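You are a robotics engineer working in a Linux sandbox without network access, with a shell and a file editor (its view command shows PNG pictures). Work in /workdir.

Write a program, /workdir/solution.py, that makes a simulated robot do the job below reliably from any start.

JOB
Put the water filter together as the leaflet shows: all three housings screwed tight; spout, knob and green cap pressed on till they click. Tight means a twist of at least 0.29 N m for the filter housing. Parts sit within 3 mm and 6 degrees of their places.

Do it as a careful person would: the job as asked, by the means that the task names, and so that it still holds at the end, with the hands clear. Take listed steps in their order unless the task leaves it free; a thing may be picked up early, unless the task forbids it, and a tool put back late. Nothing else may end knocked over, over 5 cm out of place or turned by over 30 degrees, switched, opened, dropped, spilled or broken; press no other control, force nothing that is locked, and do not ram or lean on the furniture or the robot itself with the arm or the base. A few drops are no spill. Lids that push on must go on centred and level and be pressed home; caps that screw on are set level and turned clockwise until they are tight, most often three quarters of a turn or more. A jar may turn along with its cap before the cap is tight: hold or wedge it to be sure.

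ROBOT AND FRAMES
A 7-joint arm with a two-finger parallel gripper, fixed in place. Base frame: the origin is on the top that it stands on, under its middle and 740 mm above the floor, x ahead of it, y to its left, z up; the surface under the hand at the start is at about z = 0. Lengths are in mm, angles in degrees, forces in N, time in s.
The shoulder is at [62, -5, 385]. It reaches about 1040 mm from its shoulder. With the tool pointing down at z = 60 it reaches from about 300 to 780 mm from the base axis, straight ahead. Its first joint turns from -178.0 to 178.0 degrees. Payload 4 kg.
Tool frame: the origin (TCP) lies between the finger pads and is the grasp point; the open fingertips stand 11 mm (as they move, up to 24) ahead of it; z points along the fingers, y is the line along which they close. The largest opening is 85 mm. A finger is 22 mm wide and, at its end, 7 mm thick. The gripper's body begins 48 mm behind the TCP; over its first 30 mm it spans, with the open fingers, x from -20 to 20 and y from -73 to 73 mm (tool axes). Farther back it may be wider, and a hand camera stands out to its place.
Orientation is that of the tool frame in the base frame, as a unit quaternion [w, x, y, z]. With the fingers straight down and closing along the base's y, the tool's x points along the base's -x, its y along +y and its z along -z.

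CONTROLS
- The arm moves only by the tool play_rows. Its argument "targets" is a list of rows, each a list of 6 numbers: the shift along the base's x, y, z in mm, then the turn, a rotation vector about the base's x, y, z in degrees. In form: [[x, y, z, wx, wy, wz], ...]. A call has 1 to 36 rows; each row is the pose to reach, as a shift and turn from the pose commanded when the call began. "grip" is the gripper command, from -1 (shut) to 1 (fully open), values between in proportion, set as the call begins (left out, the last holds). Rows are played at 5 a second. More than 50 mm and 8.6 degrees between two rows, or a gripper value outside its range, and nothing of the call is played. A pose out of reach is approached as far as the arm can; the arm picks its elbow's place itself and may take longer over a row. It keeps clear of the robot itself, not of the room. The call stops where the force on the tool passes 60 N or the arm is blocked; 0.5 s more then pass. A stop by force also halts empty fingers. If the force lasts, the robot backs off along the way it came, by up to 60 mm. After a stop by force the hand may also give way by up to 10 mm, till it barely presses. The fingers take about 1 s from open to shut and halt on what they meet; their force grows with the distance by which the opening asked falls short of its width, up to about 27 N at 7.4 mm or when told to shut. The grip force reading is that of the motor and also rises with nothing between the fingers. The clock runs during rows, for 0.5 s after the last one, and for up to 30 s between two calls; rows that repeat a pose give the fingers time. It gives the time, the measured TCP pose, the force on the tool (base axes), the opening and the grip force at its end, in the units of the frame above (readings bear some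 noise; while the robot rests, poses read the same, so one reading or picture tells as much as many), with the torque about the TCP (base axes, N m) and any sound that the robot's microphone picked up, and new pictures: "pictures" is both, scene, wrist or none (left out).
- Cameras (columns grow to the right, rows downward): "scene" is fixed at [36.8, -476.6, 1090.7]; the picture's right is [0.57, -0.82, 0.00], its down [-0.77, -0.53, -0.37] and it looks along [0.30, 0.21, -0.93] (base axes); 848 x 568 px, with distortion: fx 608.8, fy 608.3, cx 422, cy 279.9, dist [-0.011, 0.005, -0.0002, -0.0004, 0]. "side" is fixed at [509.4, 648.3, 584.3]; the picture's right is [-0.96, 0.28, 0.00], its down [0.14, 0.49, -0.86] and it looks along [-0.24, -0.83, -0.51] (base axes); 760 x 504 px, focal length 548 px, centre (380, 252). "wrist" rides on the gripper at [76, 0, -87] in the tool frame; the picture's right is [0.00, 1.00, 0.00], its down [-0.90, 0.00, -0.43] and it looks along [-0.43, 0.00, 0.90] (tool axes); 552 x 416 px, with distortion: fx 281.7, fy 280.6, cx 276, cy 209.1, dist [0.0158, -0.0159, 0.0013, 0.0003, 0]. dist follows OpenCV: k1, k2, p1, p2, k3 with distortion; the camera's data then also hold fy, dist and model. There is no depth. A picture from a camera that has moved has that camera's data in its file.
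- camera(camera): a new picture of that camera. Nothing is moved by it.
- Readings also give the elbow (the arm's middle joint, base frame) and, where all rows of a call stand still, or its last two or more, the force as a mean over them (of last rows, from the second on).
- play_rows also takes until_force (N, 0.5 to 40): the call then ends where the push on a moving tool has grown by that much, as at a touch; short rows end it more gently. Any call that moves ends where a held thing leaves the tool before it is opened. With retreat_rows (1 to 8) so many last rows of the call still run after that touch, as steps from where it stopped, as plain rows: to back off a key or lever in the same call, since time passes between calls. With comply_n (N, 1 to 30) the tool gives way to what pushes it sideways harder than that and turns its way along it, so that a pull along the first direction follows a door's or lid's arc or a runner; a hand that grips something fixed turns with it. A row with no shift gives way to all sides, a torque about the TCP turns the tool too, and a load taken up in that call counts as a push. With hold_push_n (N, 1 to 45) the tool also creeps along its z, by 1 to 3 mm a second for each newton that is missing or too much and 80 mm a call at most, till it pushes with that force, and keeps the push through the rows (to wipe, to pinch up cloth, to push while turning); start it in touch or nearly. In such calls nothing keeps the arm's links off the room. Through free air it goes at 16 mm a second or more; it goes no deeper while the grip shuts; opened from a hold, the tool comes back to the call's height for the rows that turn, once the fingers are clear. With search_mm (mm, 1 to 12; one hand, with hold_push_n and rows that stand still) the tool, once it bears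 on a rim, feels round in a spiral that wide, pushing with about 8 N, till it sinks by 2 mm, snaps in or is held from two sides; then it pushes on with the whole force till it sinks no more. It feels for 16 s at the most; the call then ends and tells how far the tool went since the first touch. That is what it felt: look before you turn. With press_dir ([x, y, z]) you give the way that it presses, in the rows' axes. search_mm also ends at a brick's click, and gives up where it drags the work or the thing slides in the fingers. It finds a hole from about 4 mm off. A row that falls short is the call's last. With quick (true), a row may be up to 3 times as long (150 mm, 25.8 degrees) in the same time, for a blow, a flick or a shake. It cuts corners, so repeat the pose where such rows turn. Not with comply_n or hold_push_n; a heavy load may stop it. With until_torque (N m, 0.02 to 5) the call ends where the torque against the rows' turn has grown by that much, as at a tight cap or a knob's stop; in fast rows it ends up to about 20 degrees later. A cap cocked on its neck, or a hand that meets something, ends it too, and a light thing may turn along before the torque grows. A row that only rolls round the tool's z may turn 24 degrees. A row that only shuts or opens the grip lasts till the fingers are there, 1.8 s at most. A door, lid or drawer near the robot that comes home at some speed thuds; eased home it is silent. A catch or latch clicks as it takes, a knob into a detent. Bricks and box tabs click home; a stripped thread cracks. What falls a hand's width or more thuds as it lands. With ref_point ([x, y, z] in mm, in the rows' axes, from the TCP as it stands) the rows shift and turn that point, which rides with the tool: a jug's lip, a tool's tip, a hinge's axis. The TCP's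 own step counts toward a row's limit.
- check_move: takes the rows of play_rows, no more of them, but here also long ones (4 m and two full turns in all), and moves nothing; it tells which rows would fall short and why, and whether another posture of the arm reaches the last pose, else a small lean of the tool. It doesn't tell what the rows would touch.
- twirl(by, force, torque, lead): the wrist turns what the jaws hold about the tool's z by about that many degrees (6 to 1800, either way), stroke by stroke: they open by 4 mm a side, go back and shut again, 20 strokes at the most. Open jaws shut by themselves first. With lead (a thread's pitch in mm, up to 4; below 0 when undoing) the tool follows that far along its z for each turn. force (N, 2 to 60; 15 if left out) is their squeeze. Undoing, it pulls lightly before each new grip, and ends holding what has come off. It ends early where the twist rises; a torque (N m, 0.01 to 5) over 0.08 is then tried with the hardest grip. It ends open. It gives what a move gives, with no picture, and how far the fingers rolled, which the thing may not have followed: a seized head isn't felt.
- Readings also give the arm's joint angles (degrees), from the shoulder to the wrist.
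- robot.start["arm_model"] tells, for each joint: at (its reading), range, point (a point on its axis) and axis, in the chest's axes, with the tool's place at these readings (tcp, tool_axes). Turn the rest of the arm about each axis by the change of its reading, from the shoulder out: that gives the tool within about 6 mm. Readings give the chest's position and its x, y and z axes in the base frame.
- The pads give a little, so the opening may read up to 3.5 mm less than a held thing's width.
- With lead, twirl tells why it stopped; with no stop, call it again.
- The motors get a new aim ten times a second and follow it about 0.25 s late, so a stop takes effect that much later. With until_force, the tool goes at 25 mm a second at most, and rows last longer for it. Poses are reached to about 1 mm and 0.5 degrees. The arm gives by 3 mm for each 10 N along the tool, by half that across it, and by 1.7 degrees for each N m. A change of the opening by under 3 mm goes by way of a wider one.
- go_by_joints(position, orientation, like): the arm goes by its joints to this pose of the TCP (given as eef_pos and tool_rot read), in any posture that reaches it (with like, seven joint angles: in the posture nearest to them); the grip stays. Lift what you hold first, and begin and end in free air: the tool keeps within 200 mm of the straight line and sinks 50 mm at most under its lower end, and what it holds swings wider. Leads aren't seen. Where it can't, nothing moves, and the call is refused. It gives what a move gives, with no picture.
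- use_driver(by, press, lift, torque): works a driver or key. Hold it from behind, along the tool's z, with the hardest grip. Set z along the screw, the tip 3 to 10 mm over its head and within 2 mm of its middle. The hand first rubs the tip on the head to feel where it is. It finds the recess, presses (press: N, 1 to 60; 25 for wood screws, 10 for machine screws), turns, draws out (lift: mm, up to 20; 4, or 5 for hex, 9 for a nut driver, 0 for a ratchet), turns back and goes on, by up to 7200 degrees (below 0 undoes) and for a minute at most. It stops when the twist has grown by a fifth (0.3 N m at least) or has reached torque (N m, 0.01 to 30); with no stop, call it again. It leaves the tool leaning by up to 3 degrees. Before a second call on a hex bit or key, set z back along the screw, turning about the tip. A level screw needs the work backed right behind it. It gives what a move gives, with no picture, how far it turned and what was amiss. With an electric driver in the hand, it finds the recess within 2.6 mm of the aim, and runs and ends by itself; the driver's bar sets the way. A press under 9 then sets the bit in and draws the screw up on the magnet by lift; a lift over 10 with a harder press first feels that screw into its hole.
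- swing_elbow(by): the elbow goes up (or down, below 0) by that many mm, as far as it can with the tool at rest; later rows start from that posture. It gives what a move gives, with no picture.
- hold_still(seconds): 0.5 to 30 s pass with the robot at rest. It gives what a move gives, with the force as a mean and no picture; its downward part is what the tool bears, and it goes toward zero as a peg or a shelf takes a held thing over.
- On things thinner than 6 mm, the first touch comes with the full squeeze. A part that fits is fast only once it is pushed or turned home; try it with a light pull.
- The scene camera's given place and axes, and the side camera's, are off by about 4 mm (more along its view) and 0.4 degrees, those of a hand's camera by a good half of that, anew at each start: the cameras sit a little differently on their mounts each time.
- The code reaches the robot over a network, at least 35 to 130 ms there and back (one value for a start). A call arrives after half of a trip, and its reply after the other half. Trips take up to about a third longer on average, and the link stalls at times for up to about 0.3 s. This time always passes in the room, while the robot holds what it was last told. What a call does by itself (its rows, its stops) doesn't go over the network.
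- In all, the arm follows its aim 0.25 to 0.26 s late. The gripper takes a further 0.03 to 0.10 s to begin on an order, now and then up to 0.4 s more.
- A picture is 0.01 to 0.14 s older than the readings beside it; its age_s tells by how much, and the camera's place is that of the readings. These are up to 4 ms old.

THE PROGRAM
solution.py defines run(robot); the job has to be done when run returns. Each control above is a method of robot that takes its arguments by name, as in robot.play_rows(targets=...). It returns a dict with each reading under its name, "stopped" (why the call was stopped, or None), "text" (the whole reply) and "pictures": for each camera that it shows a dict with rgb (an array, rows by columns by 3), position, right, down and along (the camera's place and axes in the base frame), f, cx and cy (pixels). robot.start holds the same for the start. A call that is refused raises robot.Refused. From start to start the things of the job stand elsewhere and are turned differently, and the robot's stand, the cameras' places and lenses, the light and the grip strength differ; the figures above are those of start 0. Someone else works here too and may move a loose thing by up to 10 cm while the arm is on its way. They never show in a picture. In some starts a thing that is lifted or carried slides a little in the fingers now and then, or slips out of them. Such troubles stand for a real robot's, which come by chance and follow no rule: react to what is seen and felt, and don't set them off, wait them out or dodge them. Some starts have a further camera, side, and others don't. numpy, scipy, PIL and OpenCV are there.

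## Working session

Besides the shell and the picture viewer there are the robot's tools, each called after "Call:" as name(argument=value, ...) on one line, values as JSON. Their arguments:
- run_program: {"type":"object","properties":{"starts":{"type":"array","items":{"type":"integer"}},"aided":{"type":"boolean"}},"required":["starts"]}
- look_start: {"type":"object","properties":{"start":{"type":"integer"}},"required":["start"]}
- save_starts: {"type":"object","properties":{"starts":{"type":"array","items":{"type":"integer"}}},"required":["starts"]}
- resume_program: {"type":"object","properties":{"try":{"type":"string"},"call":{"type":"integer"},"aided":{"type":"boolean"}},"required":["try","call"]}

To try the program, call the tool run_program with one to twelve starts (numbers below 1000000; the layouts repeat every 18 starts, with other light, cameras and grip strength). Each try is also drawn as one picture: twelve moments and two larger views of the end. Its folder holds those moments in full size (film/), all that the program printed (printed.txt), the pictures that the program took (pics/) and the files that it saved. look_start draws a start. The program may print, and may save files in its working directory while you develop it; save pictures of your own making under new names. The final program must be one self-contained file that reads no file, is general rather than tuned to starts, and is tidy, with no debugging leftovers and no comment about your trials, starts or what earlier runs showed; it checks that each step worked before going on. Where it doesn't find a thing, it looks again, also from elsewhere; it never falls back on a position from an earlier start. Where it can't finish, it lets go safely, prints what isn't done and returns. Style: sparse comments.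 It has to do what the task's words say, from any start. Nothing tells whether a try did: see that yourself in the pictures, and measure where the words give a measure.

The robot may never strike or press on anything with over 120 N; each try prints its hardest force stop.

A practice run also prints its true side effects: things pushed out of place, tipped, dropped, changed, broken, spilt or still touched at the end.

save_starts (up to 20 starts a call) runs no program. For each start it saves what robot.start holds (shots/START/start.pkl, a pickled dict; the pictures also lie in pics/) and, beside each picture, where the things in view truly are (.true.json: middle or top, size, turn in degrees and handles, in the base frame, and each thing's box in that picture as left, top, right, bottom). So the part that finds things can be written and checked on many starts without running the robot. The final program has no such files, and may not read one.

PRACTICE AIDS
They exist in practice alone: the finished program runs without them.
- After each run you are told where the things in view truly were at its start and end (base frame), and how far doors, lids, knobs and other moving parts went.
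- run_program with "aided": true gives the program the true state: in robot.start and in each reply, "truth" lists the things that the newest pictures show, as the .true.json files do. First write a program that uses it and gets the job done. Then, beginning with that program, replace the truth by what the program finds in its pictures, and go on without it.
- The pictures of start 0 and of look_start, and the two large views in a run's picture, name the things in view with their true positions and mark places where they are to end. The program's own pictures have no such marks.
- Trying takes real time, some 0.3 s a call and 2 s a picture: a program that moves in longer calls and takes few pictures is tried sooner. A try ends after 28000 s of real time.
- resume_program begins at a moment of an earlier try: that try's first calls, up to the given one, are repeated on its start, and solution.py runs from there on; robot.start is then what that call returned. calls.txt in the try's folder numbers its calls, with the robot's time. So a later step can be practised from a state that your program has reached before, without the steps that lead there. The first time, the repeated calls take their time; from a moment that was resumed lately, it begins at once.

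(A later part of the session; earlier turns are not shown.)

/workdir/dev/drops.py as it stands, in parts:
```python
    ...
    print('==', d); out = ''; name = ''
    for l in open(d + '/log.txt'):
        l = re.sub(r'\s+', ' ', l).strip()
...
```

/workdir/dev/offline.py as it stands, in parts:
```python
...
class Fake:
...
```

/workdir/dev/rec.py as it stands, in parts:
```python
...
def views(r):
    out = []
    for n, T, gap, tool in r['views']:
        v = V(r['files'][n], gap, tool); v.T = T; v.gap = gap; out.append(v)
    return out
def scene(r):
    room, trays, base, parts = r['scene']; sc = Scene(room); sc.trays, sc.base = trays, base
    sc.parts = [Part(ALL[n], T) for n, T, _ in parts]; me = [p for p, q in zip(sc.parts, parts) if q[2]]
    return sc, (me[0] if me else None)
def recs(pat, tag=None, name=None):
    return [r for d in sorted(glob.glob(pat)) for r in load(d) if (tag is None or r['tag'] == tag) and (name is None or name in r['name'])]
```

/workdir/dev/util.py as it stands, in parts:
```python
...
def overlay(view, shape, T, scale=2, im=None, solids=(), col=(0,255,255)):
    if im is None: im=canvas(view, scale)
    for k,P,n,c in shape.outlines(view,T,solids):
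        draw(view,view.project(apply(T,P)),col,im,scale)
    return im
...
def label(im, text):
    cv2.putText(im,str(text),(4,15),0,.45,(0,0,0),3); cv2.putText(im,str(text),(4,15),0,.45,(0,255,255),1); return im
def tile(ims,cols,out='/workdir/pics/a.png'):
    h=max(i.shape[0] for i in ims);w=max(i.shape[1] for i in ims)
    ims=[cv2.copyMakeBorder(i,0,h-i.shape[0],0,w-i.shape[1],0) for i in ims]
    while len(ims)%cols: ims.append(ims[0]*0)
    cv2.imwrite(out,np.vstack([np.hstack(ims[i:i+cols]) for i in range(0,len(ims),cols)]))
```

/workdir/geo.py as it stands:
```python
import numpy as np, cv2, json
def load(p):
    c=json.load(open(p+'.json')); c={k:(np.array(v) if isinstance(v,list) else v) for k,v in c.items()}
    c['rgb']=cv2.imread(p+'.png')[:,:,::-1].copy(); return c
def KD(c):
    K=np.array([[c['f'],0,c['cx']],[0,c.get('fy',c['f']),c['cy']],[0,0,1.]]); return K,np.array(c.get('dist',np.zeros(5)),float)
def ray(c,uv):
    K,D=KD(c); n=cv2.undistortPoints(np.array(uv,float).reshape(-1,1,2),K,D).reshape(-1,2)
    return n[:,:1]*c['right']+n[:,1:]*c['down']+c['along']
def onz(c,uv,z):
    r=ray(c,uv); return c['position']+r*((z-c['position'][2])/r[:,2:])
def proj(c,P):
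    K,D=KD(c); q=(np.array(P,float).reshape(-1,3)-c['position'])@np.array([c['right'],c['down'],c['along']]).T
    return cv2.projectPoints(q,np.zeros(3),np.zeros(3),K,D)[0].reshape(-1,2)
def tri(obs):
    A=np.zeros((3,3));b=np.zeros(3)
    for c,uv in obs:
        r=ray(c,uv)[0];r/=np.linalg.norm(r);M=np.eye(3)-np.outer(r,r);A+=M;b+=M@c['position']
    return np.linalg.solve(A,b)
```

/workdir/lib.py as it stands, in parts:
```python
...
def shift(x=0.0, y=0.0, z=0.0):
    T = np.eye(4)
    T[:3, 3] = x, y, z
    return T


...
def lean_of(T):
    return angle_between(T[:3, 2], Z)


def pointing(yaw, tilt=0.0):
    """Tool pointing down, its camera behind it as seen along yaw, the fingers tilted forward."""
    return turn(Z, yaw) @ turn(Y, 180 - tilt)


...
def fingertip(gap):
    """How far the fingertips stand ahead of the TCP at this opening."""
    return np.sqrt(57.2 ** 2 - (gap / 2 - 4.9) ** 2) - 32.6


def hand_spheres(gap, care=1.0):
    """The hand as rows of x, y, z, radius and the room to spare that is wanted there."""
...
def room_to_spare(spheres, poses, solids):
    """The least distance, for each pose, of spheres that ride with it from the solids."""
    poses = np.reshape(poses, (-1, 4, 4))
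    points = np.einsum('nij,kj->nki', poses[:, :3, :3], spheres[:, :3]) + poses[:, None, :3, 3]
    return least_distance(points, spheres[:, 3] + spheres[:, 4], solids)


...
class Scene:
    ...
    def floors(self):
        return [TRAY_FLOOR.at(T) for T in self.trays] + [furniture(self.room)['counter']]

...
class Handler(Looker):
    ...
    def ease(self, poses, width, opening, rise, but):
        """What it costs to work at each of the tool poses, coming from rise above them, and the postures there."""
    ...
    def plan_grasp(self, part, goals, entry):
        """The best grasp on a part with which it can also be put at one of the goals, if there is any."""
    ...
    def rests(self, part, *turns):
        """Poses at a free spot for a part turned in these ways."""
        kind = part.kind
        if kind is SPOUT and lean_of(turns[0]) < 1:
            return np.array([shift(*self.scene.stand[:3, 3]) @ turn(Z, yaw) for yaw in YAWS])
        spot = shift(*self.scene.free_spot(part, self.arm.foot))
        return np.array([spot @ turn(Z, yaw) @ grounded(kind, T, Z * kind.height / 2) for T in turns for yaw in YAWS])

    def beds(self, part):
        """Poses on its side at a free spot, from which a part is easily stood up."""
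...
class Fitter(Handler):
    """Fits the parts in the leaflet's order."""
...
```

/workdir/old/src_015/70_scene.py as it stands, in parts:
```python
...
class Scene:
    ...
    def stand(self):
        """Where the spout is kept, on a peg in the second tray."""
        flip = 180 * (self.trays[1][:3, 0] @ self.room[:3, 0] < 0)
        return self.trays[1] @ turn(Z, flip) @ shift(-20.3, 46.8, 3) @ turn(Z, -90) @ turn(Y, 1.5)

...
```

```bash
cd /workdir && for d in runs/0*; do [ -f $d/log.txt ] || continue; if ! grep -q DROP $d/log.txt; then grep -H -B3 -A1 -E "left the tool|slipped out" $d/log.txt | cut -c1-190 | sed 's/runs\///; s/\/log.txt//' | head -14; fi; done | head -120
```

```text
015_start12-HOUSING 264 584.2
015_start12-   hover housing [268] score 0.81 seen 0.9 p [0.3 0.4 0.  0.  0.  0. ] lean 0 err [-0.  -0.2 -0.5] true tilt 0
015_start12-   272 599.4 shut gap 57.9 F [ 0.2 -0.2  0.3] 
015_start12:   ~ 273 play_rows stopped in row 4: the held thing left the tool; the commanded pose is now the measured one 
015_start12-Traceback (most recent call last):
--
015_start12-    ~~~~~~~~~~~^^^^^^^^^^^^^^^^^^^^^^^^^^^^^^^^^^^^^^^
015_start12-  File "solution.py", line 307, in follow
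015_start12-    raise Trouble(f'a move ended early: {self.stopped}')
015_start12:<run_path>.Trouble: a move ended early: stopped in row 4: the held thing left the tool; the commanded pose is now the measured one
015_start12:FAIL Trouble('a move ended early: stopped in row 4: the held thing left the tool; the commanded pose is now the measured one')
019_start1808-   390 1227.0 shut gap 58.3 F [ 0.2 -0.1  0.4] 
019_start1808-   held housing [393] score 0.79 seen 0.8 p [-0.7 -0.  -2.2 -1.   1.2  0. ] lean 29 same 0.04 err [ 0.1 -0.9  0.7] true tilt 29
019_start1808-   393 1230.2 SLID [-43.1  26.3   1.8] gap 57.7 F [ -1.2   0.1 -23.7] 
019_start1808:   ~ 395 go_by_joints the held thing left the tool; the commanded pose is now the measured one thud
019_start1808:Trying again, as a move ended early: the held thing left the tool; the commanded pose is now the measured one.
019_start1808-HOUSING 397 1242.1
019_start1809-   372 940.1 shut gap 57.6 F [-0.1 -0.1  0. ] 
019_start1809-   held housing [375] score 0.53 seen 0.7 p [ 2.9  0.5  2.4 -0.2 -5.9  0. ] lean 36 same 0.05 err [-8.1 21.6  2.6] true tilt 23
019_start1809-   375 944.0 SLID [-57.8  33.7   6.3] gap 58.5 F [  0.3   0.4 -21.8] 
019_start1809:   ~ 376 go_by_joints the held thing left the tool; the commanded pose is now the measured one thud, thud, thud
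019_start1809:Trying again, as a move ended early: the held thing left the tool; the commanded pose is now the measured one.
019_start1809-HOUSING 378 949.5
019_start1811-   inspect spout [370, 372] score 0.93 seen 2.0 p [-1.1  1.1  1.4  0.8  0.2 -0.3] lean 2 worth 0.79  err [-0.5  0.9 -0.2] true tilt 2
019_start1811-   hover spout [375] score 0.86 seen 1.0 p [0.2 0.5 0.  0.  0.  0. ] lean 2  err [-0.3  1.4 -0.2] true tilt 2
019_start1811-   381 1225.3 shut gap 9.8 F [-0.  -0.2 -0. ] 
019_start1811:   ~ 383 go_by_joints the held thing left the tool; the commanded pose is now the measured one 
019_start1811:Trying again, as a move ended early: the held thing left the tool; the commanded pose is now the measured one.
019_start1811-SPOUT 385 1231.2
022_start1811-HOUSING 310 824.6
022_start1811-   hover housing [313] score 0.77 seen 0.9 p [ 0.6 -0.3  0.   0.   0.   0. ] lean 0  err [-0.   0.9 -0.5] true tilt 0
022_start1811-   317 839.3 shut gap 57.6 F [ 0.  -0.   0.4] 
022_start1811:   ~ 319 go_by_joints the held thing left the tool; the commanded pose is now the measured one 
022_start1811:Trying again, as a move ended early: the held thing left the tool; the commanded pose is now the measured one.
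022_start1811-HOUSING 321 845.3
022_start1817-RING 151 390.2
022_start1817-   hover ring [155] score 0.92 seen 1.0 p [-0.2 -0.3  0.   0.   0.   0. ] lean 0  err [-0.9 -0.9  0. ] true tilt 0
022_start1817-   160 409.0 shut gap 53.4 F [ 1.5 -1.   7.9] 
022_start1817:   ~ 161 play_rows stopped in row 3: the held thing left the tool; the commanded pose is now the measured one 
022_start1817:Trying again, as a part slipped out of the fingers.
022_start1817-RING 163 414.3
023_start1803-HOUSING 340 948.1
023_start1803-   hover housing [344] score 0.71 seen 0.9 p [ 0.1 -0.2  0.   0.   0.   0. ] lean 0  err [ 0.2 -0.2 -0.5] true tilt 0
023_start1803-   349 969.0 shut gap 57.4 F [0.1 0.2 0.3] 
023_start1803:   ~ 350 play_rows stopped in row 3: the held thing left the tool; the commanded pose is now the measured one 
023_start1803:Trying again, as a part slipped out of the fingers.
023_start1803-HOUSING 352 974.5
023_start1807-RING 241 588.3
023_start1807-   hover ring [246] score 0.97 seen 1.0 p [ 0.3 -0.3  0.   0.   0.   0. ] lean 0  err [ 0.3 -0.7  1.2] true tilt 0
023_start1807-   250 609.8 shut gap 56.6 F [ 0.4 -0.2  4.3] 
023_start1807:   ~ 253 go_by_joints the held thing left the tool; the commanded pose is now the measured one 
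023_start1807:Trying again, as a move ended early: the held thing left the tool; the commanded pose is now the measured one.
023_start1807-RING 255 619.6
```

```bash
cd /workdir && python3 -m dev.drops runs/027_* | cut -c1-700; cat dev/rec.py dev/util.py dev/offline.py
```

```text
== runs/027_start1822

VENT 31 [152. 78. 260.] lean 7: ven(w.87 L93/86 e0) mv !fingers met something beside vent  ven(w.81 L95/86 e1) mv !fingers met something beside vent  ven(w.49 L93/86 e1) mv ven(w.88 L89/90 e1) mv !vent cap is not where it was. ven(w.93 L89/90 e0) mv mv mv mv mv **SKIPPED vent cap too many
KNOB 302 [240. -21. 271.]: ok
RING 363 [-227. 34. 89.]: ok ok ok
SEDI 460 [-282. 88. 65.]: ok
CARB 509 [-102. 110. 63.]: ok
MINE 562 [ 1. 136. 110.] lean 7: min(w.85 L90/90 e1) mv min(w.94 L90/90 e2) mv ok
STOP 686 [-28. 105. 119.] lean 1: sto(w.85 L40/40 e1) ok ok ok
HOUS 799 [-66. 34. 188.]: hou(w.70 L65/114 e88) ok
HOUS 865 [288. 166. 145.] lean 4: hou(w.48 L90/90 e2) mv !housing did not go on. !housing did not go on. !housing did not go on. !housing did not go on. !housing did not go on. !housing did not go on. !housing did not go on. !housing did not go on. !housing did not go on. !housing did not go on. !housing did not go on. **SKIPPED housing too many
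SPOU 1471 [188. 5. 91.] lean 1: spo(w.07 L4/67 e67) DOUBT-stop spo(w.22 L88/67 e22) spo(w.23 L91/67 e24) spo(w.09 L92/67 e220) **SKIPPED spout the spout was not found
== runs/027_start1824

VENT 34 [-284. -175. 177.]: ok
KNOB 102 [-110. -109. 75.] lean 3: DOUBT-stop ok
RING 183 [105. -11. 155.] lean 6: rin(w.01 L1/24 e51) rin(w.85 L22/24 e1) ok ok ok
SEDI 292 [-51. -28. 109.]: sed(w.60 L90/90 e1) mv !a part slipped out of fingers. sed(w.82 L89/90 e1) mv ok
CARB 404 [ 9. -75. 78.]: car(w.56 L90/90 e0) mv car(w.91 L90/90 e0) mv !a move ended early: held thing lef car(w.81 L90/90 e1) mv ok
MINE 541 [206. 50. 98.]: min(w.88 L46/46 e1) ok
STOP 600 [ 63. -109. 165.]: sto(w.87 L39/40 e1) ok ok ok
HOUS 716 [-113. 5. 191.]: ok
HOUS 764 [-30. -8. 189.]: DOUBT-stop hou(w.50 L90/90 e2) sto(w.00 L1/0 e84) DOUBT-hous sto(w.09 L42/0 e320) sto(w.03 L92/0 e208) **SKIPPED stopper the stopper was not found mv !a part slipped out of fingers. hou(w.45 L91/90 e1) mv ok
SPOU 1002 [131. 28. 118.]: spo(w.07 L2/113 e80) spo(w.19 L88/113 e82) spo(w.17 L91/113 e29) spo(w.18 L90/113 e57) spo(w.16 L83/113 e40) **SKIPPED spout the spout was not found
== runs/027_start1831

VENT 47 [107. -14. 103.]: ok
KNOB 109 [203. 34. 104.] lean 4: DOUBT-spou ok
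RING 180 [-184. 2. 119.]: ok ok !a part slipped out of fingers. !a part slipped out of fingers. !a part slipped out of fingers. !a part slipped out of fingers. ok
SEDI 395 [-139. 53. 206.]: ok
CARB 445 [-68. 58. 202.]: car(w.69 L90/90 e1) mv car(w.92 L90/90 e2) mv ok
MINE 558 [-182. 21. 118.]: ok
STOP 622 [-129. 114. 129.]: sto(w.58 L90/90 e0) ok ok mv sto(w.63 L91/90 e0) mv ok
HOUS 780 [353. 44. 63.]: ok
HOUS 846 [245. 103. 73.]: ok ok
SPOU 947 [208. 14. 78.] lean 1: spo(w.06 L4/93 e61) spo(w.65 L93/93 e1) !spout is out of reach. spo(w.06 L4/93 e62) spo(w.64 L93/93 e1) !spout is out of reach. spo(w.07 L4/93 e61) spo(w.66 L93/93 e1) !spout is out of reach. spo(w.07 L4/93 e60) spo(w.64 L93/93 e1) !spout is out of reach. spo(w.06 L4/93 e60) spo(w.66 L93/93 e1) !spout is out of reach. spo(w.06 L5/93 e60) spo(w.64 L93/93 e1) !spout is out of reach. spo(w.06 L4/93 e60) spo(w.63 L93/93 e1) **SKIPPED spout too many
== runs/027_start1832

VENT 32 [-16. 55. 131.] lean 1: ok
KNOB 100 [-286. 3. 310.] lean 7: ok
RING 155 [188. -3. 105.]: ok !ring was missed. !ring was missed. !a part slipped out of fingers. ok ok
SEDI 331 [306. -58. 61.]: ok
CARB 382 [-16. -12. 107.]: car(w.64 L90/90 e1) mv car(w.92 L90/90 e2) mv !a move ended early: held thing lef ok
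MINE 515 [-61. 76. 279.] lean 20: min(w.88 L90/90 e1) mv !a move ended early: held thing lef ok
STOP 633 [-107. 13. 222.]: ok ok sto(w.90 L41/41 e1) ok
HOUS 729 [-114. 2. 232.]: hou(w.01 L3/90 e106) DOUBT-stop hou(w.45 L90/90 e2) sto(w.00 L1/0 e87) sto(w.84 L40/40 e1) ok ok
HOUS 853 [-437. 4. 232.] lean 7: hou(w.01 L180/98 e40) hou(w.01 L180/98 e45) hou(w.01 L180/98 e40) **SKIPPED housing the housing was not found mv ok
SPOU 1008 [-303. -8. 52.] lean 3: spo(w.05 L6/93 e62) spo(w.55 L93/93 e1) mv spo(w.62 L91/93 e7) !spout is out of reach. spo(w.04 L3/93 e110) spo(w.59 L93/93 e1) mv !a move ended early: held thing lef spo(w.04 L4/93 e110) spo(w.60 L93/93 e2) mv ok
from dev.data import *
ALL = {k.name: k for k in KINDS.values()}
def load(d):
    calls = [l.split() for l in open(d + '/calls.txt')]
    cams = [int(c[0]) for c in calls if c[3] == 'camera']
    fs = sorted((f for f in glob.glob(d + '/pics/*.png') if not os.path.basename(f).startswith('000')), key=lambda f: int(os.path.basename(f).split('_')[0]))
    files = dict(zip(cams, fs)); R = pickle.load(open(d + '/records.pkl', 'rb'))
    for r in R: r['files'] = files; r['dir'] = d; r['kind'] = ALL.get(r['name'], BASE)
    return R
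def views(r):
    out = []
    for n, T, gap, tool in r['views']:
        v = V(r['files'][n], gap, tool); v.T = T; v.gap = gap; out.append(v)
    return out
def scene(r):
    room, trays, base, parts = r['scene']; sc = Scene(room); sc.trays, sc.base = trays, base
    sc.parts = [Part(ALL[n], T) for n, T, _ in parts]; me = [p for p, q in zip(sc.parts, parts) if q[2]]
    return sc, (me[0] if me else None)
def recs(pat, tag=None, name=None):
    return [r for d in sorted(glob.glob(pat)) for r in load(d) if (tag is None or r['tag'] == tag) and (name is None or name in r['name'])]
import sys; sys.path.insert(0,'/workdir')
from lib import *
import geo, glob, json
CAM = shift(76, 0, -87); CAM[:3, :3] = Rotation.from_matrix(np.transpose([[0,1,0],[-.9026,0,-.4305],[-.4305,0,.9026]])).as_matrix()
def V(f, gap=85, pose=None):
    v = View(geo.load(f[:-4] if f.endswith('.png') else f))
    if 'wrist' in f:
        v.tool = v.T @ inv(CAM) if pose is None else np.array(pose)
        v.hand = hand_solids(v.tool, gap)
    return v
def canvas(view, scale=2, gamma=.7):
    return cv2.resize((255*np.clip(view.rgb[:,:,::-1]/255,0,1)**gamma).astype(np.uint8),None,fx=scale,fy=scale,interpolation=cv2.INTER_CUBIC)
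def draw(view, pts, col=(0,255,255), im=None, scale=2, r=12):
    if im is None: im=canvas(view, scale)
    for p in pts:
        if np.isfinite(p).all() and np.abs(p).max()<5000: cv2.circle(im,tuple(np.round(((p+.5)*scale-.5)*16).astype(int).tolist()),r,col,-1,cv2.LINE_AA,4)
    return im
def overlay(view, shape, T, scale=2, im=None, solids=(), col=(0,255,255)):
    if im is None: im=canvas(view, scale)
    for k,P,n,c in shape.outlines(view,T,solids):
        draw(view,view.project(apply(T,P)),col,im,scale)
    return im
def crop(im, view, P, size, scale):
    c=((view.project(np.array(P,float))+.5)*scale).astype(int); im=cv2.copyMakeBorder(im,size,size,size,size,0); c=np.clip(c,0,np.array(im.shape[1::-1])-2*size)+size
    return im[c[1]-size//2:c[1]+size//2,c[0]-size//2:c[0]+size//2].copy()
def label(im, text):
    cv2.putText(im,str(text),(4,15),0,.45,(0,0,0),3); cv2.putText(im,str(text),(4,15),0,.45,(0,255,255),1); return im
def tile(ims,cols,out='/workdir/pics/a.png'):
    h=max(i.shape[0] for i in ims);w=max(i.shape[1] for i in ims)
    ims=[cv2.copyMakeBorder(i,0,h-i.shape[0],0,w-i.shape[1],0) for i in ims]
    while len(ims)%cols: ims.append(ims[0]*0)
    cv2.imwrite(out,np.vstack([np.hstack(ims[i:i+cols]) for i in range(0,len(ims),cols)]))
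from dev.data import *
import sys, time
class Fake:
    def __init__(s, i): s.start = pickle.load(open(f'shots/{i}/start.pkl', 'rb'))
def world(i):
    m = Fitter(Fake(i)); T = things(i)
    R = [t for t in T if t['name'] == 'sealing ring']
    F = shift(*np.mean([t['centre'][:2] for t in R], 0)) @ turn(Z, R[0]['yaw'] + 90)
    sc = m.scene = Scene(F); sc.trays = [F @ inv(RACK)]
    for t in T:
        k = key(t)
        if k == 'base': sc.base = tpose(t) @ shift(y=-9.5)
        elif k == 'spout':
            S = shift(*t['centre'][:2]) @ turn(Z, t['yaw']) @ shift(-28)
            sc.trays.append(S @ turn(Z, 90) @ shift(20.3, -46.8)); sc.stand = sc.spout_stand(); sc.parts.append(Part(SPOUT, sc.stand))
        elif t['tilt'] > 20:
            P = resting(KINDS[k], 41)[0][(i * 5) % 24]; sc.parts.append(Part(KINDS[k], shift(*t['centre'][:2]) @ P))
        else:
            P = tpose(t); P[2, 3] = 12 if k == 'ring' else sc.on_floor(P[None, :3, 3])[0, 2]; sc.parts.append(Part(KINDS[k], P))
    return m
if __name__ == '__main__':
  for i in map(int, sys.argv[1:]):
    m = world(i); out = []; t0 = time.time()
    for seat in SEATS:
        goal = m.scene.base @ seat.place; goals = seat.goals(m.scene.base)
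        loose = [p for p in m.scene.parts if p.kind is seat.kind and not p.seat]
        if not loose: out.append('none'); continue
        plans = [m.plan_grasp(p, goals, seat.entry) or (1e4, None, 0, 0, 0) for p in loose]; k = int(np.argmin([p[0] for p in plans])); c, T, q, o, _ = plans[k]
        out.append('%s:%s' % (seat.kind.name[:3], 'XXXX' if T is None else '%d/%d' % (c, angle_between(T[:3, 2], -Z))))
        loose[k].T, loose[k].seat = goal @ shift(z=-seat.sink), seat
    print(i, ' '.join(out), round(time.time() - t0), flush=True)
```

```bash
cd /workdir && cat > /tmp/a.py <<'E'
from dev.rec import *
from dev.util import *
ims=[]
for d,idx in (('runs/027_start1831',[1]),('runs/027_start1832',[1,2]),('runs/027_start1822',[1]),('runs/027_start1824',[2])):
    R=[r for r in recs(d,'inspect','spout')]
    R=R[1:] 
    for i in idx:
        r=R[i]; vs=views(r)
        for v in vs[:4]:
            im=overlay(v,SPOUT,r['T'],scale=1); ims.append(label(cv2.resize(im,None,fx=.72,fy=.72,interpolation=cv2.INTER_AREA),d[-4:]+' %d'%i))
tile(ims,4)
E
cp /tmp/a.py dev/tmp.py; python3 -m dev.tmp; grep -n -A14 "DROP" runs/027_start1831/log.txt | tail -16 | cut -c1-200
```

```text
--
291:   DROP 947 [208.  14.  78.] lean 1
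292-Trying again, as test drop.
293-SPOUT 951 2574.1
294-   inspect spout [954, 956, 958, 961] score 0.17 seen 3.9 p [-0.   2.5  1.6  2.   0.8 -2.2] lean 4 worth 0.06  err [-11.6  -5.9  61.3] true tilt 93
295-   base base [964, 966] score 0.96 seen 0.7 p [-0.1  0.2  0.   0.   0.   0. ] lean 0 
296-   again spout [968, 971] score 0.79 seen 2.0 p [-1.1 -1.2 -1.4  1.9 -0.8 -2.7] lean 91 worth 0.67  err [ 0.9  0.1 -0.6] true tilt 93
297-   inspect spout [973, 975, 977, 980] score 0.74 seen 4.0 p [-0.1 -0.2 -0.1 -1.4 -1.9 -0.2] lean 93 worth 0.65  err [ 0.7 -0.2  0.2] true tilt 93
298-SPOUT 980 2687.5
299-Trying again, as the spout is out of reach.
300-SPOUT 981 2692.7
301-   inspect spout [984, 986, 988, 991] score 0.15 seen 3.9 p [-0.2  2.7  2.1  1.9  0.7 -1.9] lean 4 worth 0.06  err [-11.6  -5.9  61.8] true tilt 93
302-   base base [993, 995] score 0.95 seen 0.7 p [ 0.2  0.1  0.   0.   0.  -0. ] lean 0 
303-   again spout [997, 999] score 0.60 seen 2.0 p [ 0.6 -0.4  1.2  2.6  0.2 -1.2] lean 91 worth 0.48  err [ 1.4 -1.7  1.6] true tilt 93
304-   inspect spout [1001, 1003, 1005, 1008] score 0.73 seen 4.0 p [-0.1  1.7 -2.4 -1.4 -2.6 -1.7] lean 93 worth 0.64  err [ 0.6 -0.3  0.2] true tilt 93
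305-SPOUT 1008 2804.4
```

View /workdir/pics/a.png

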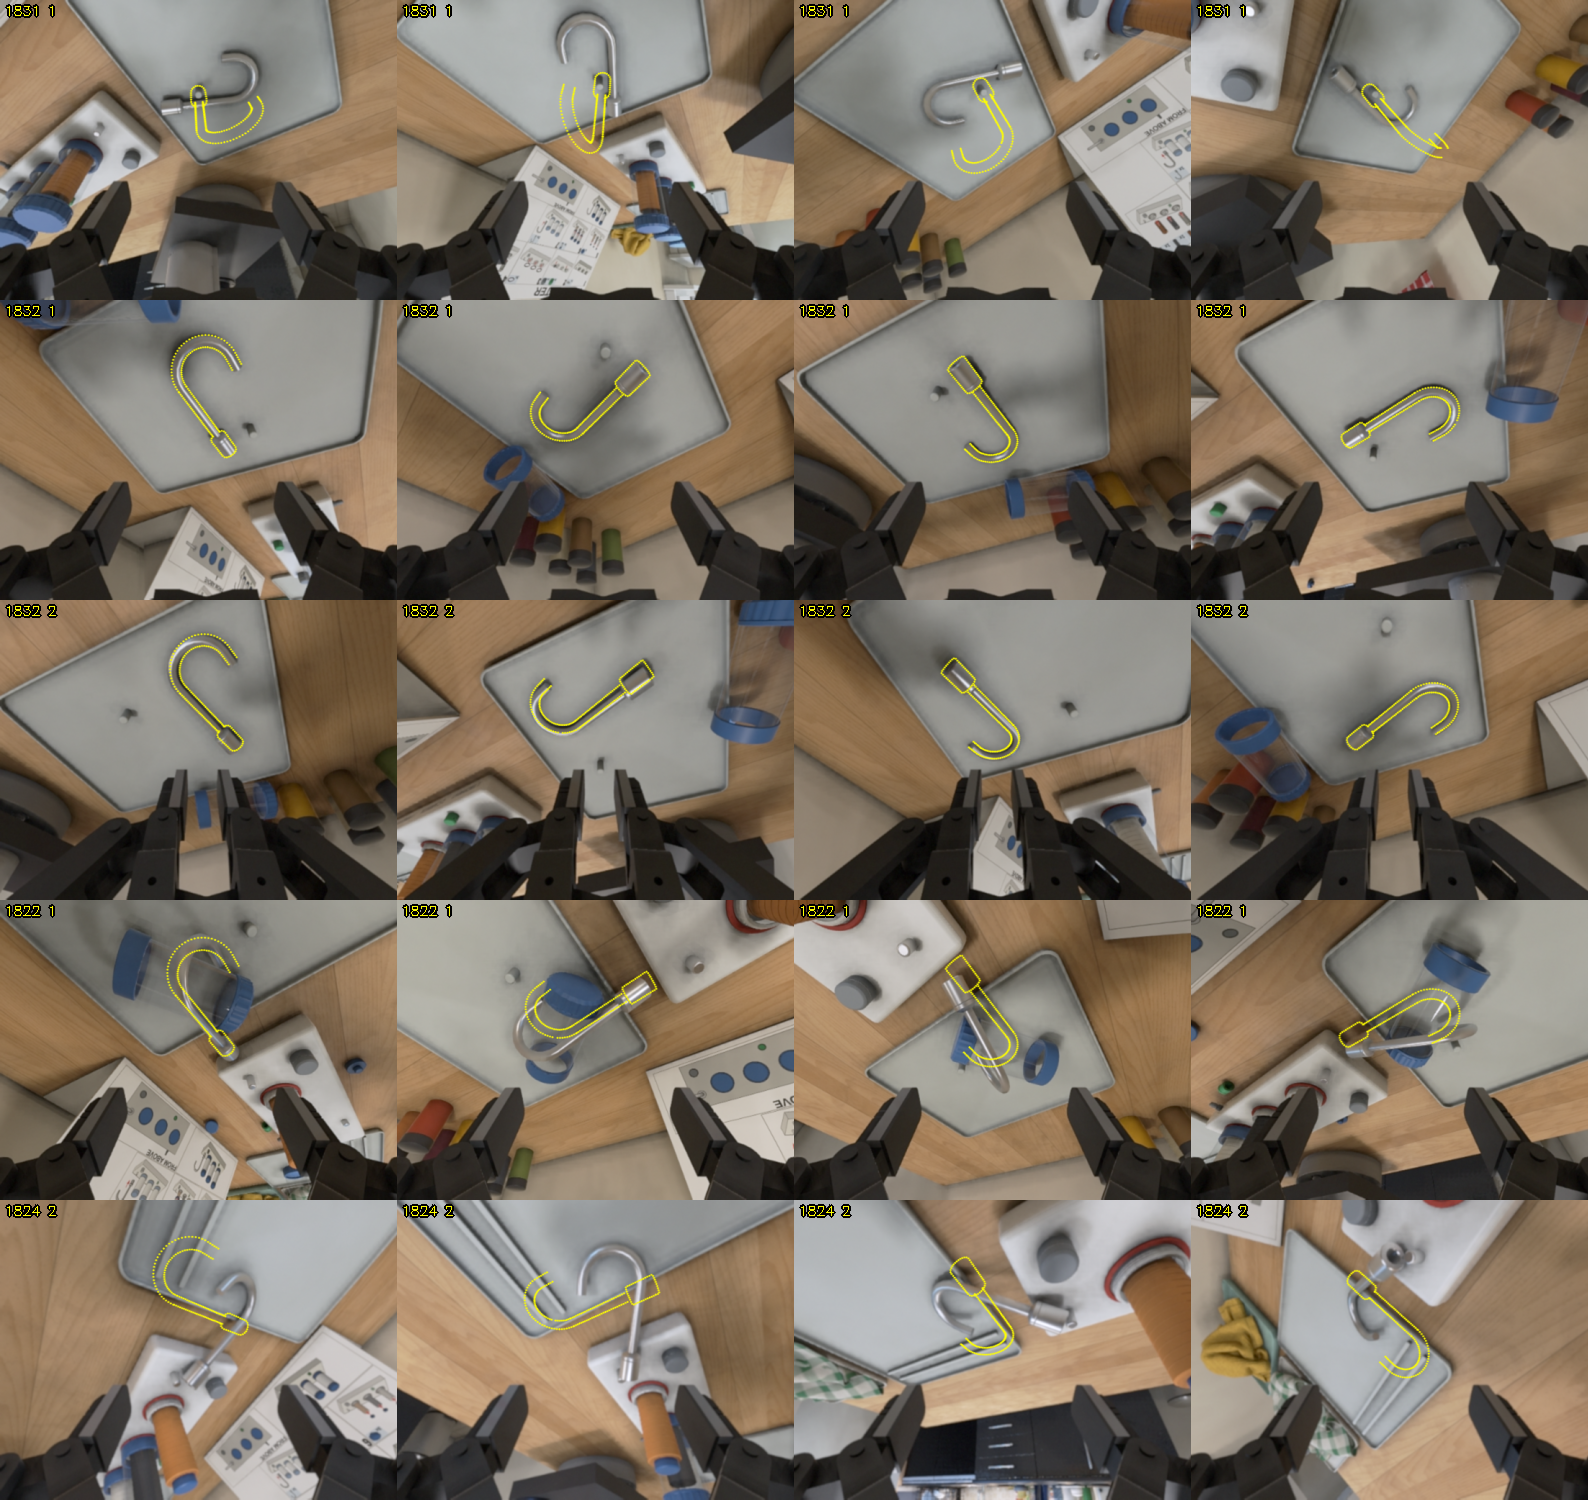

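```bash
cd /workdir && cat > dev/tmp.py <<'E'
from dev.rec import *
from dev.offline import Fake
import time
R=[r for r in recs('runs/027_start1831','inspect','spout')]
r=R[2]; m=Fitter(Fake(1831%18)); sc,me=scene(r); m.scene=sc; sc.stand=R[0]['T']; me.T=r['T']
print(np.round(me.T,2), np.round(sc.stand[:3,3],1), np.round(inv(me.T)@sc.stand[:,3],1))
for p in sc.parts:
    if p is not me: p.seat=SEATS[0]
for name,goals in (('rests',m.rests(me,HERE)),('beds',m.beds(me))):
    g=m.plan_grasp(me,goals,15); print(name,len(goals),g and (g.cost,np.round(g.hold,2)))
kind=SPOUT
turns=np.array([pointing(side,pitch) for side in (0,180,90,270) for pitch in np.arange(-180,180,7.5)])
for height,depth in kind.grips+[(80,4),(80,3),(102,3),(15,6),(102,4)]:
    tools=shift(z=height)@turns@shift(z=depth-fingertip(kind.width))
    ok=room_to_spare(hand_spheres(kind.width+4,.3),tools,kind.blocks)>.5
    poses=me.T@tools
    c,_=m.ease(poses,kind.width,kind.width+8,60,me)
    there=m.ease((m.rests(me,HERE)[:,None]@tools).reshape(-1,4,4),kind.width,kind.width+8,40,me)[0].reshape(36,-1).min(0)
    fl=room_to_spare(hand_spheres(kind.width),poses,sc.floors())
    print(height,depth,ok.sum(),[(k//48*90, -180+k%48*7.5,int(c[k]),int(there[k]),round(fl[k],1)) for k in np.flatnonzero(ok&(poses[:,2,2]<-.5)&(np.abs(poses[:,2,1])<.2))])
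E
python3 -m dev.tmp
```

```text
[[  -0.74    0.67   -0.02  126.9 ]
 [  -0.67   -0.74   -0.07 -298.89]
 [  -0.06   -0.04    1.      5.69]
 [   0.      0.      0.      1.  ]] [ 127.7 -303.9    4. ] [ 2.9  4.4 -1.4  1. ]
rests 36 (np.float64(15.895823197553673), array([[ -1. ,  -0. ,  -0. ,   0. ],
       [  0. ,   1. ,   0. ,   0. ],
       [  0. ,  -0. ,  -1. , 116.6],
       [  0. ,   0. ,   0. ,   1. ]]))
beds 20 (np.float64(120.39245143060967), array([[ 0.  ,  0.61, -0.79, 46.01],
       [ 1.  , -0.  ,  0.  ,  0.  ],
       [-0.  , -0.79, -0.61, 55.91],
       [ 0.  ,  0.  ,  0.  ,  1.  ]]))
102 10 60 [(np.int64(0), np.float64(-37.5), 10077, 40, np.float64(60.0)), (np.int64(0), np.float64(-30.0), 62, 31, np.float64(60.0)), (np.int64(0), np.float64(-22.5), 46, 24, np.float64(60.0)), (np.int64(0), np.float64(-15.0), 26, 16, np.float64(60.0)), (np.int64(0), np.float64(-7.5), 14, 8, np.float64(60.0)), (np.int64(0), np.float64(0.0), 7, 8, np.float64(60.0)), (np.int64(0), np.float64(7.5), 14, 9, np.float64(60.0)), (np.int64(0), np.float64(15.0), 28, 16, np.float64(60.0)), (np.int64(0), np.float64(22.5), 41, 24, np.float64(60.0)), (np.int64(0), np.float64(30.0), 51, 31, np.float64(60.0)), (np.int64(0), np.float64(37.5), 60, 39, np.float64(60.0)), (np.int64(0), np.float64(45.0), 67, 47, np.float64(60.0)), (np.int64(0), np.float64(52.5), 10204, 54, np.float64(60.0)), (np.int64(0), np.float64(60.0), 10000, 10000, np.float64(60.0)), (np.int64(90), np.float64(-60.0), 10000, 10000, np.float64(60.0)), (np.int64(90), np.float64(-52.5), 74, 81, np.float64(60.0)), (np.int64(90), np.float64(-45.0), 68, 59, np.float64(60.0)), (np.int64(90), np.float64(-37.5), 62, 40, np.float64(60.0)), (np.int64(90), np.float64(-30.0), 54, 31, np.float64(60.0)), (np.int64(90), np.float64(-22.5), 44, 24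, np.float64(60.0)), (np.int64(90), np.float64(-15.0), 31, 16, np.float64(60.0)), (np.int64(90), np.float64(-7.5), 17, 8, np.float64(60.0)), (np.int64(90), np.float64(0.0), 10, 8, np.float64(60.0)), (np.int64(90), np.float64(7.5), 17, 9, np.float64(60.0)), (np.int64(90), np.float64(15.0), 24, 16, np.float64(60.0)), (np.int64(90), np.float64(22.5), 31, 24, np.float64(60.0)), (np.int64(90), np.float64(30.0), 39, 31, np.float64(60.0)), (np.int64(90), np.float64(37.5), 46, 39, np.float64(60.0))]
58 4 114 [(np.int64(0), np.float64(15.0), 30, 16, np.float64(53.7)), (np.int64(0), np.float64(22.5), 44, 24, np.float64(52.8)), (np.int64(0), np.float64(30.0), 52, 32, np.float64(51.9)), (np.int64(0), np.float64(37.5), 63, 40, np.float64(51.1)), (np.int64(0), np.float64(45.0), 10200, 47, np.float64(50.4)), (np.int64(0), np.float64(52.5), 10375, 54, np.float64(49.7)), (np.int64(0), np.float64(60.0), 10000, 10000, np.float64(32.9)), (np.int64(90), np.float64(-60.0), 10000, 10000, np.float64(49.2)), (np.int64(90), np.float64(-52.5), 10193, 82, np.float64(49.7)), (np.int64(90), np.float64(-45.0), 69, 52, np.float64(50.4)), (np.int64(90), np.float64(-37.5), 62, 39, np.float64(51.1)), (np.int64(90), np.float64(-30.0), 55, 31, np.float64(51.9)), (np.int64(90), np.float64(-22.5), 46, 24, np.float64(52.8)), (np.int64(90), np.float64(-15.0), 33, 16, np.float64(53.7)), (np.int64(180), np.float64(-52.5), 10118, 82, np.float64(49.1)), (np.int64(180), np.float64(-45.0), 10109, 52, np.float64(49.7)), (np.int64(180), np.float64(-37.5), 10100, 39, np.float64(50.3)), (np.int64(180), np.float64(37.5), 10096, 40, np.float64(50.7)), (np.int64(180), np.float64(45.0), 10110, 47, np.float64(50.0)), (np.int64(180), np.float64(52.5), 10120, 54, np.float64(45.1)), (np.int64(180), np.float64(60.0), 10000, 10000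, np.float64(26.7)), (np.int64(270), np.float64(-60.0), 10000, 10000, np.float64(48.9)), (np.int64(270), np.float64(-52.5), 10118, 82, np.float64(49.4)), (np.int64(270), np.float64(-45.0), 10107, 52, np.float64(50.0)), (np.int64(270), np.float64(-37.5), 10093, 39, np.float64(50.7)), (np.int64(270), np.float64(37.5), 46, 40, np.float64(50.3)), (np.int64(270), np.float64(45.0), 53, 47, np.float64(49.7)), (np.int64(270), np.float64(52.5), 60, 54, np.float64(33.3))]
80 4 134 [(np.int64(0), np.float64(-15.0), 26, 16, np.float64(60.0)), (np.int64(0), np.float64(-7.5), 14, 8, np.float64(60.0)), (np.int64(0), np.float64(0.0), 7, 8, np.float64(60.0)), (np.int64(0), np.float64(7.5), 15, 9, np.float64(60.0)), (np.int64(0), np.float64(15.0), 30, 16, np.float64(60.0)), (np.int64(0), np.float64(22.5), 42, 24, np.float64(60.0)), (np.int64(0), np.float64(30.0), 52, 32, np.float64(60.0)), (np.int64(0), np.float64(37.5), 61, 40, np.float64(60.0)), (np.int64(0), np.float64(45.0), 119, 47, np.float64(60.0)), (np.int64(0), np.float64(52.5), 10353, 55, np.float64(60.0)), (np.int64(0), np.float64(60.0), 10000, 10000, np.float64(54.8)), (np.int64(90), np.float64(-60.0), 10000, 10000, np.float64(60.0)), (np.int64(90), np.float64(-52.5), 76, 82, np.float64(60.0)), (np.int64(90), np.float64(-45.0), 69, 55, np.float64(60.0)), (np.int64(90), np.float64(-37.5), 62, 39, np.float64(60.0)), (np.int64(90), np.float64(-30.0), 54, 31, np.float64(60.0)), (np.int64(90), np.float64(-22.5), 44, 24, np.float64(60.0)), (np.int64(90), np.float64(-15.0), 32, 16, np.float64(60.0)), (np.int64(90), np.float64(-7.5), 18, 8, np.float64(60.0)), (np.int64(90), np.float64(0.0), 10, 8, np.float64(60.0)), (np.int64(90), np.float64(7.5), 17, 9, np.float64(60.0)), (np.int64(90), np.float64(15.0), 24, 16, np.float64(60.0)), (np.int64(180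), np.float64(-52.5), 10118, 82, np.float64(60.0)), (np.int64(180), np.float64(-45.0), 10109, 55, np.float64(60.0)), (np.int64(180), np.float64(45.0), 10108, 47, np.float64(60.0)), (np.int64(180), np.float64(52.5), 10119, 55, np.float64(60.0)), (np.int64(180), np.float64(60.0), 10000, 10000, np.float64(48.1)), (np.int64(270), np.float64(-60.0), 10000, 10000, np.float64(60.0)), (np.int64(270), np.float64(-52.5), 10117, 82, np.float64(60.0)), (np.int64(270), np.float64(-45.0), 10105, 55, np.float64(60.0)), (np.int64(270), np.float64(45.0), 53, 47, np.float64(60.0)), (np.int64(270), np.float64(52.5), 60, 55, np.float64(55.2))]
80 3 138 [(np.int64(0), np.float64(-15.0), 26, 16, np.float64(60.0)), (np.int64(0), np.float64(-7.5), 14, 8, np.float64(60.0)), (np.int64(0), np.float64(0.0), 7, 8, np.float64(60.0)), (np.int64(0), np.float64(7.5), 15, 9, np.float64(60.0)), (np.int64(0), np.float64(15.0), 30, 16, np.float64(60.0)), (np.int64(0), np.float64(22.5), 42, 24, np.float64(60.0)), (np.int64(0), np.float64(30.0), 52, 32, np.float64(60.0)), (np.int64(0), np.float64(37.5), 61, 40, np.float64(60.0)), (np.int64(0), np.float64(45.0), 120, 47, np.float64(60.0)), (np.int64(0), np.float64(52.5), 10366, 55, np.float64(60.0)), (np.int64(0), np.float64(60.0), 10000, 10000, np.float64(55.4)), (np.int64(90), np.float64(-60.0), 10000, 10000, np.float64(60.0)), (np.int64(90), np.float64(-52.5), 76, 82, np.float64(60.0)), (np.int64(90), np.float64(-45.0), 69, 55, np.float64(60.0)), (np.int64(90), np.float64(-37.5), 62, 39, np.float64(60.0)), (np.int64(90), np.float64(-30.0), 54, 31, np.float64(60.0)), (np.int64(90), np.float64(-22.5), 44, 24, np.float64(60.0)), (np.int64(90), np.float64(-15.0), 32, 16, np.float64(60.0)), (np.int64(90), np.float64(-7.5), 18, 8, np.float64(60.0)), (np.int64(90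), np.float64(0.0), 10, 8, np.float64(60.0)), (np.int64(90), np.float64(7.5), 17, 9, np.float64(60.0)), (np.int64(90), np.float64(15.0), 24, 16, np.float64(60.0)), (np.int64(180), np.float64(-52.5), 10118, 82, np.float64(60.0)), (np.int64(180), np.float64(-45.0), 10109, 55, np.float64(60.0)), (np.int64(180), np.float64(-37.5), 10099, 39, np.float64(60.0)), (np.int64(180), np.float64(37.5), 10095, 40, np.float64(60.0)), (np.int64(180), np.float64(45.0), 10108, 47, np.float64(60.0)), (np.int64(180), np.float64(52.5), 10119, 55, np.float64(60.0)), (np.int64(180), np.float64(60.0), 10000, 10000, np.float64(48.8)), (np.int64(270), np.float64(-60.0), 10000, 10000, np.float64(60.0)), (np.int64(270), np.float64(-52.5), 10117, 82, np.float64(60.0)), (np.int64(270), np.float64(-45.0), 10105, 55, np.float64(60.0)), (np.int64(270), np.float64(-37.5), 10092, 39, np.float64(60.0)), (np.int64(270), np.float64(37.5), 45, 40, np.float64(60.0)), (np.int64(270), np.float64(45.0), 53, 47, np.float64(60.0)), (np.int64(270), np.float64(52.5), 60, 55, np.float64(55.8))]
102 3 74 [(np.int64(0), np.float64(-45.0), 10089, 62, np.float64(60.0)), (np.int64(0), np.float64(-37.5), 10077, 42, np.float64(60.0)), (np.int64(0), np.float64(-30.0), 62, 31, np.float64(60.0)), (np.int64(0), np.float64(-22.5), 46, 24, np.float64(60.0)), (np.int64(0), np.float64(-15.0), 27, 16, np.float64(60.0)), (np.int64(0), np.float64(-7.5), 14, 8, np.float64(60.0)), (np.int64(0), np.float64(0.0), 7, 7, np.float64(60.0)), (np.int64(0), np.float64(7.5), 14, 9, np.float64(60.0)), (np.int64(0), np.float64(15.0), 28, 16, np.float64(60.0)), (np.int64(0), np.float64(22.5), 41, 24, np.float64(60.0)), (np.int64(0), np.float64(30.0), 51, 31, np.float64(60.0)), (np.int64(0), np.float64(37.5), 61, 39, np.float64(60.0)), (np.int64(0),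 np.float64(45.0), 68, 47, np.float64(60.0)), (np.int64(0), np.float64(52.5), 10222, 55, np.float64(60.0)), (np.int64(0), np.float64(60.0), 10000, 10000, np.float64(60.0)), (np.int64(90), np.float64(-60.0), 10000, 10000, np.float64(60.0)), (np.int64(90), np.float64(-52.5), 74, 81, np.float64(60.0)), (np.int64(90), np.float64(-45.0), 68, 62, np.float64(60.0)), (np.int64(90), np.float64(-37.5), 62, 42, np.float64(60.0)), (np.int64(90), np.float64(-30.0), 54, 31, np.float64(60.0)), (np.int64(90), np.float64(-22.5), 43, 24, np.float64(60.0)), (np.int64(90), np.float64(-15.0), 31, 16, np.float64(60.0)), (np.int64(90), np.float64(-7.5), 17, 8, np.float64(60.0)), (np.int64(90), np.float64(0.0), 10, 7, np.float64(60.0)), (np.int64(90), np.float64(7.5), 17, 9, np.float64(60.0)), (np.int64(90), np.float64(15.0), 24, 16, np.float64(60.0)), (np.int64(90), np.float64(22.5), 31, 24, np.float64(60.0)), (np.int64(90), np.float64(30.0), 39, 31, np.float64(60.0)), (np.int64(90), np.float64(37.5), 46, 39, np.float64(60.0)), (np.int64(90), np.float64(45.0), 54, 47, np.float64(60.0))]
15 6 0 []
102 4 72 [(np.int64(0), np.float64(-45.0), 10089, 62, np.float64(60.0)), (np.int64(0), np.float64(-37.5), 10077, 42, np.float64(60.0)), (np.int64(0), np.float64(-30.0), 62, 31, np.float64(60.0)), (np.int64(0), np.float64(-22.5), 46, 24, np.float64(60.0)), (np.int64(0), np.float64(-15.0), 27, 16, np.float64(60.0)), (np.int64(0), np.float64(-7.5), 14, 8, np.float64(60.0)), (np.int64(0), np.float64(0.0), 7, 7, np.float64(60.0)), (np.int64(0), np.float64(7.5), 14, 9, np.float64(60.0)), (np.int64(0), np.float64(15.0), 28, 16, np.float64(60.0)), (np.int64(0), np.float64(22.5), 41, 24, np.float64(60.0)), (np.int64(0), np.float64(30.0), 51, 31, np.float64(60.0)), (np.int64(0), np.float64(37.5), 61, 39, np.float64(60.0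)), (np.int64(0), np.float64(45.0), 68, 47, np.float64(60.0)), (np.int64(0), np.float64(52.5), 10222, 55, np.float64(60.0)), (np.int64(0), np.float64(60.0), 10000, 10000, np.float64(60.0)), (np.int64(90), np.float64(-60.0), 10000, 10000, np.float64(60.0)), (np.int64(90), np.float64(-52.5), 74, 81, np.float64(60.0)), (np.int64(90), np.float64(-45.0), 68, 62, np.float64(60.0)), (np.int64(90), np.float64(-37.5), 62, 42, np.float64(60.0)), (np.int64(90), np.float64(-30.0), 54, 31, np.float64(60.0)), (np.int64(90), np.float64(-22.5), 43, 24, np.float64(60.0)), (np.int64(90), np.float64(-15.0), 31, 16, np.float64(60.0)), (np.int64(90), np.float64(-7.5), 17, 8, np.float64(60.0)), (np.int64(90), np.float64(0.0), 10, 7, np.float64(60.0)), (np.int64(90), np.float64(7.5), 17, 9, np.float64(60.0)), (np.int64(90), np.float64(15.0), 24, 16, np.float64(60.0)), (np.int64(90), np.float64(22.5), 31, 24, np.float64(60.0)), (np.int64(90), np.float64(30.0), 39, 31, np.float64(60.0)), (np.int64(90), np.float64(37.5), 46, 39, np.float64(60.0)), (np.int64(90), np.float64(45.0), 54, 47, np.float64(60.0))]
```

```bash
cd /workdir && cat > dev/tmp.py <<'E'
from dev.rec import *
from dev.offline import Fake
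R=[r for r in recs('runs/027_start1831','inspect','spout')]
r=[r for r in R if lean_of(r['T'])>80][0]; m=Fitter(Fake(1831%18)); sc,me=scene(r); m.scene=sc; sc.stand=R[0]['T']; me.T=r['T']
print(np.round(me.T,2), np.round(inv(me.T)@sc.stand[:,3],1))
for p in sc.parts:
    if p is not me: p.seat=SEATS[0]
for name,goals in (('rests',m.rests(me,HERE)),('beds',m.beds(me))):
    g=m.plan_grasp(me,goals,15); print(name,len(goals),g and g.cost)
kind=SPOUT
turns=np.array([pointing(side,pitch) for side in (0,180,90,270) for pitch in np.arange(-180,180,7.5)])
for height,depth in kind.grips+[(80,4),(80,2.5),(102,3)]:
    tools=shift(z=height)@turns@shift(z=depth-fingertip(kind.width))
    ok=room_to_spare(hand_spheres(kind.width+4,.3),tools,kind.blocks)>.5
    poses=me.T@tools
    c,_=m.ease(poses,kind.width,kind.width+8,60,me)
    there=m.ease((m.rests(me,HERE)[:,None]@tools).reshape(-1,4,4),kind.width,kind.width+8,40,me)[0].reshape(36,-1).min(0)
    fl=room_to_spare(hand_spheres(kind.width),poses,sc.floors())
    print(height,depth,' '.join('%d/%d:%d,%d,%.1f'%(k//48*90, -180+k%48*7.5,min(999,c[k]),min(999,there[k]),fl[k]) for k in np.flatnonzero(ok&(poses[:,2,2]<-.5)&(np.abs(poses[:,2,1])<.2))))
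E
python3 -m dev.tmp
```

```text
[[   0.35   -0.05   -0.93  174.01]
 [  -0.94   -0.01   -0.35 -265.99]
 [   0.01    1.     -0.05   16.28]
 [   0.      0.      0.      1.  ]] [19.  -9.8 57.2  1. ]
rests 36 None
beds 20 None
102 10 
58 4 180/-142:999,999,-0.1 180/-135:999,999,0.5 180/-127:999,999,1.3 180/-120:999,999,2.1 180/-112:999,999,2.9 180/-105:999,999,3.9 180/-97:999,999,4.8 180/-90:999,999,5.1 180/-82:999,999,4.1 180/-75:999,999,3.2 180/-67:999,999,2.3 180/-60:999,999,1.5 180/-52:999,82,0.7 180/-45:999,52,0.1 180/-37:999,39,-18.2 270/37:999,40,-0.5 270/45:999,47,0.1 270/52:999,54,0.7 270/60:999,999,1.5 270/67:999,999,2.3 270/75:999,999,3.2 270/82:999,999,4.1 270/90:999,999,5.1 270/97:999,999,4.8 270/105:999,999,3.9 270/112:999,999,2.9 270/120:999,999,2.1 270/127:999,999,1.3 270/135:999,999,0.5 270/142:999,999,-0.5
80 4 180/-150:999,999,-1.7 180/-142:999,999,-1.1 180/-135:999,999,-0.5 180/-127:999,999,0.2 180/-120:999,999,1.0 180/-112:84,999,1.9 180/-105:48,999,2.8 180/-97:30,999,3.8 180/-90:23,999,4.0 180/-82:25,999,3.1 180/-75:25,999,2.1 180/-67:32,999,1.3 180/-60:40,999,0.4 180/-52:999,82,-0.3 180/-45:999,55,-1.0 270/45:999,47,-1.0 270/52:999,55,-0.3 270/60:51,999,0.4 270/67:31,999,1.3 270/75:23,999,2.1 270/82:22,999,3.1 270/90:21,999,4.0 270/97:27,999,3.8 270/105:45,999,2.8 270/112:81,999,1.9 270/120:999,999,1.0 270/127:999,999,0.2 270/135:999,999,-0.5 270/142:999,999,-1.5 270/150:999,999,-20.4
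80 2.5 180/-150:999,999,-0.9 180/-142:999,999,-0.2 180/-135:999,999,0.6 180/-127:999,999,1.4 180/-120:999,999,2.4 180/-112:80,999,3.3 180/-105:48,999,4.3 180/-97:30,999,5.3 180/-90:23,999,5.5 180/-82:25,999,4.6 180/-75:25,999,3.6 180/-67:32,999,2.6 180/-60:39,999,1.7 180/-52:47,82,0.8 180/-45:999,55,0.0 180/-37:999,39,-18.4 270/37:999,40,-0.7 270/45:999,47,0.0 270/52:73,55,0.8 270/60:51,999,1.7 270/67:30,999,2.6 270/75:23,999,3.6 270/82:22,999,4.6 270/90:21,999,5.5 270/97:28,999,5.3 270/105:45,999,4.3 270/112:77,999,3.3 270/120:999,999,2.4 270/127:999,999,1.4 270/135:999,999,0.6 270/142:999,999,-0.6 270/150:999,999,-19.6
102 3 
```

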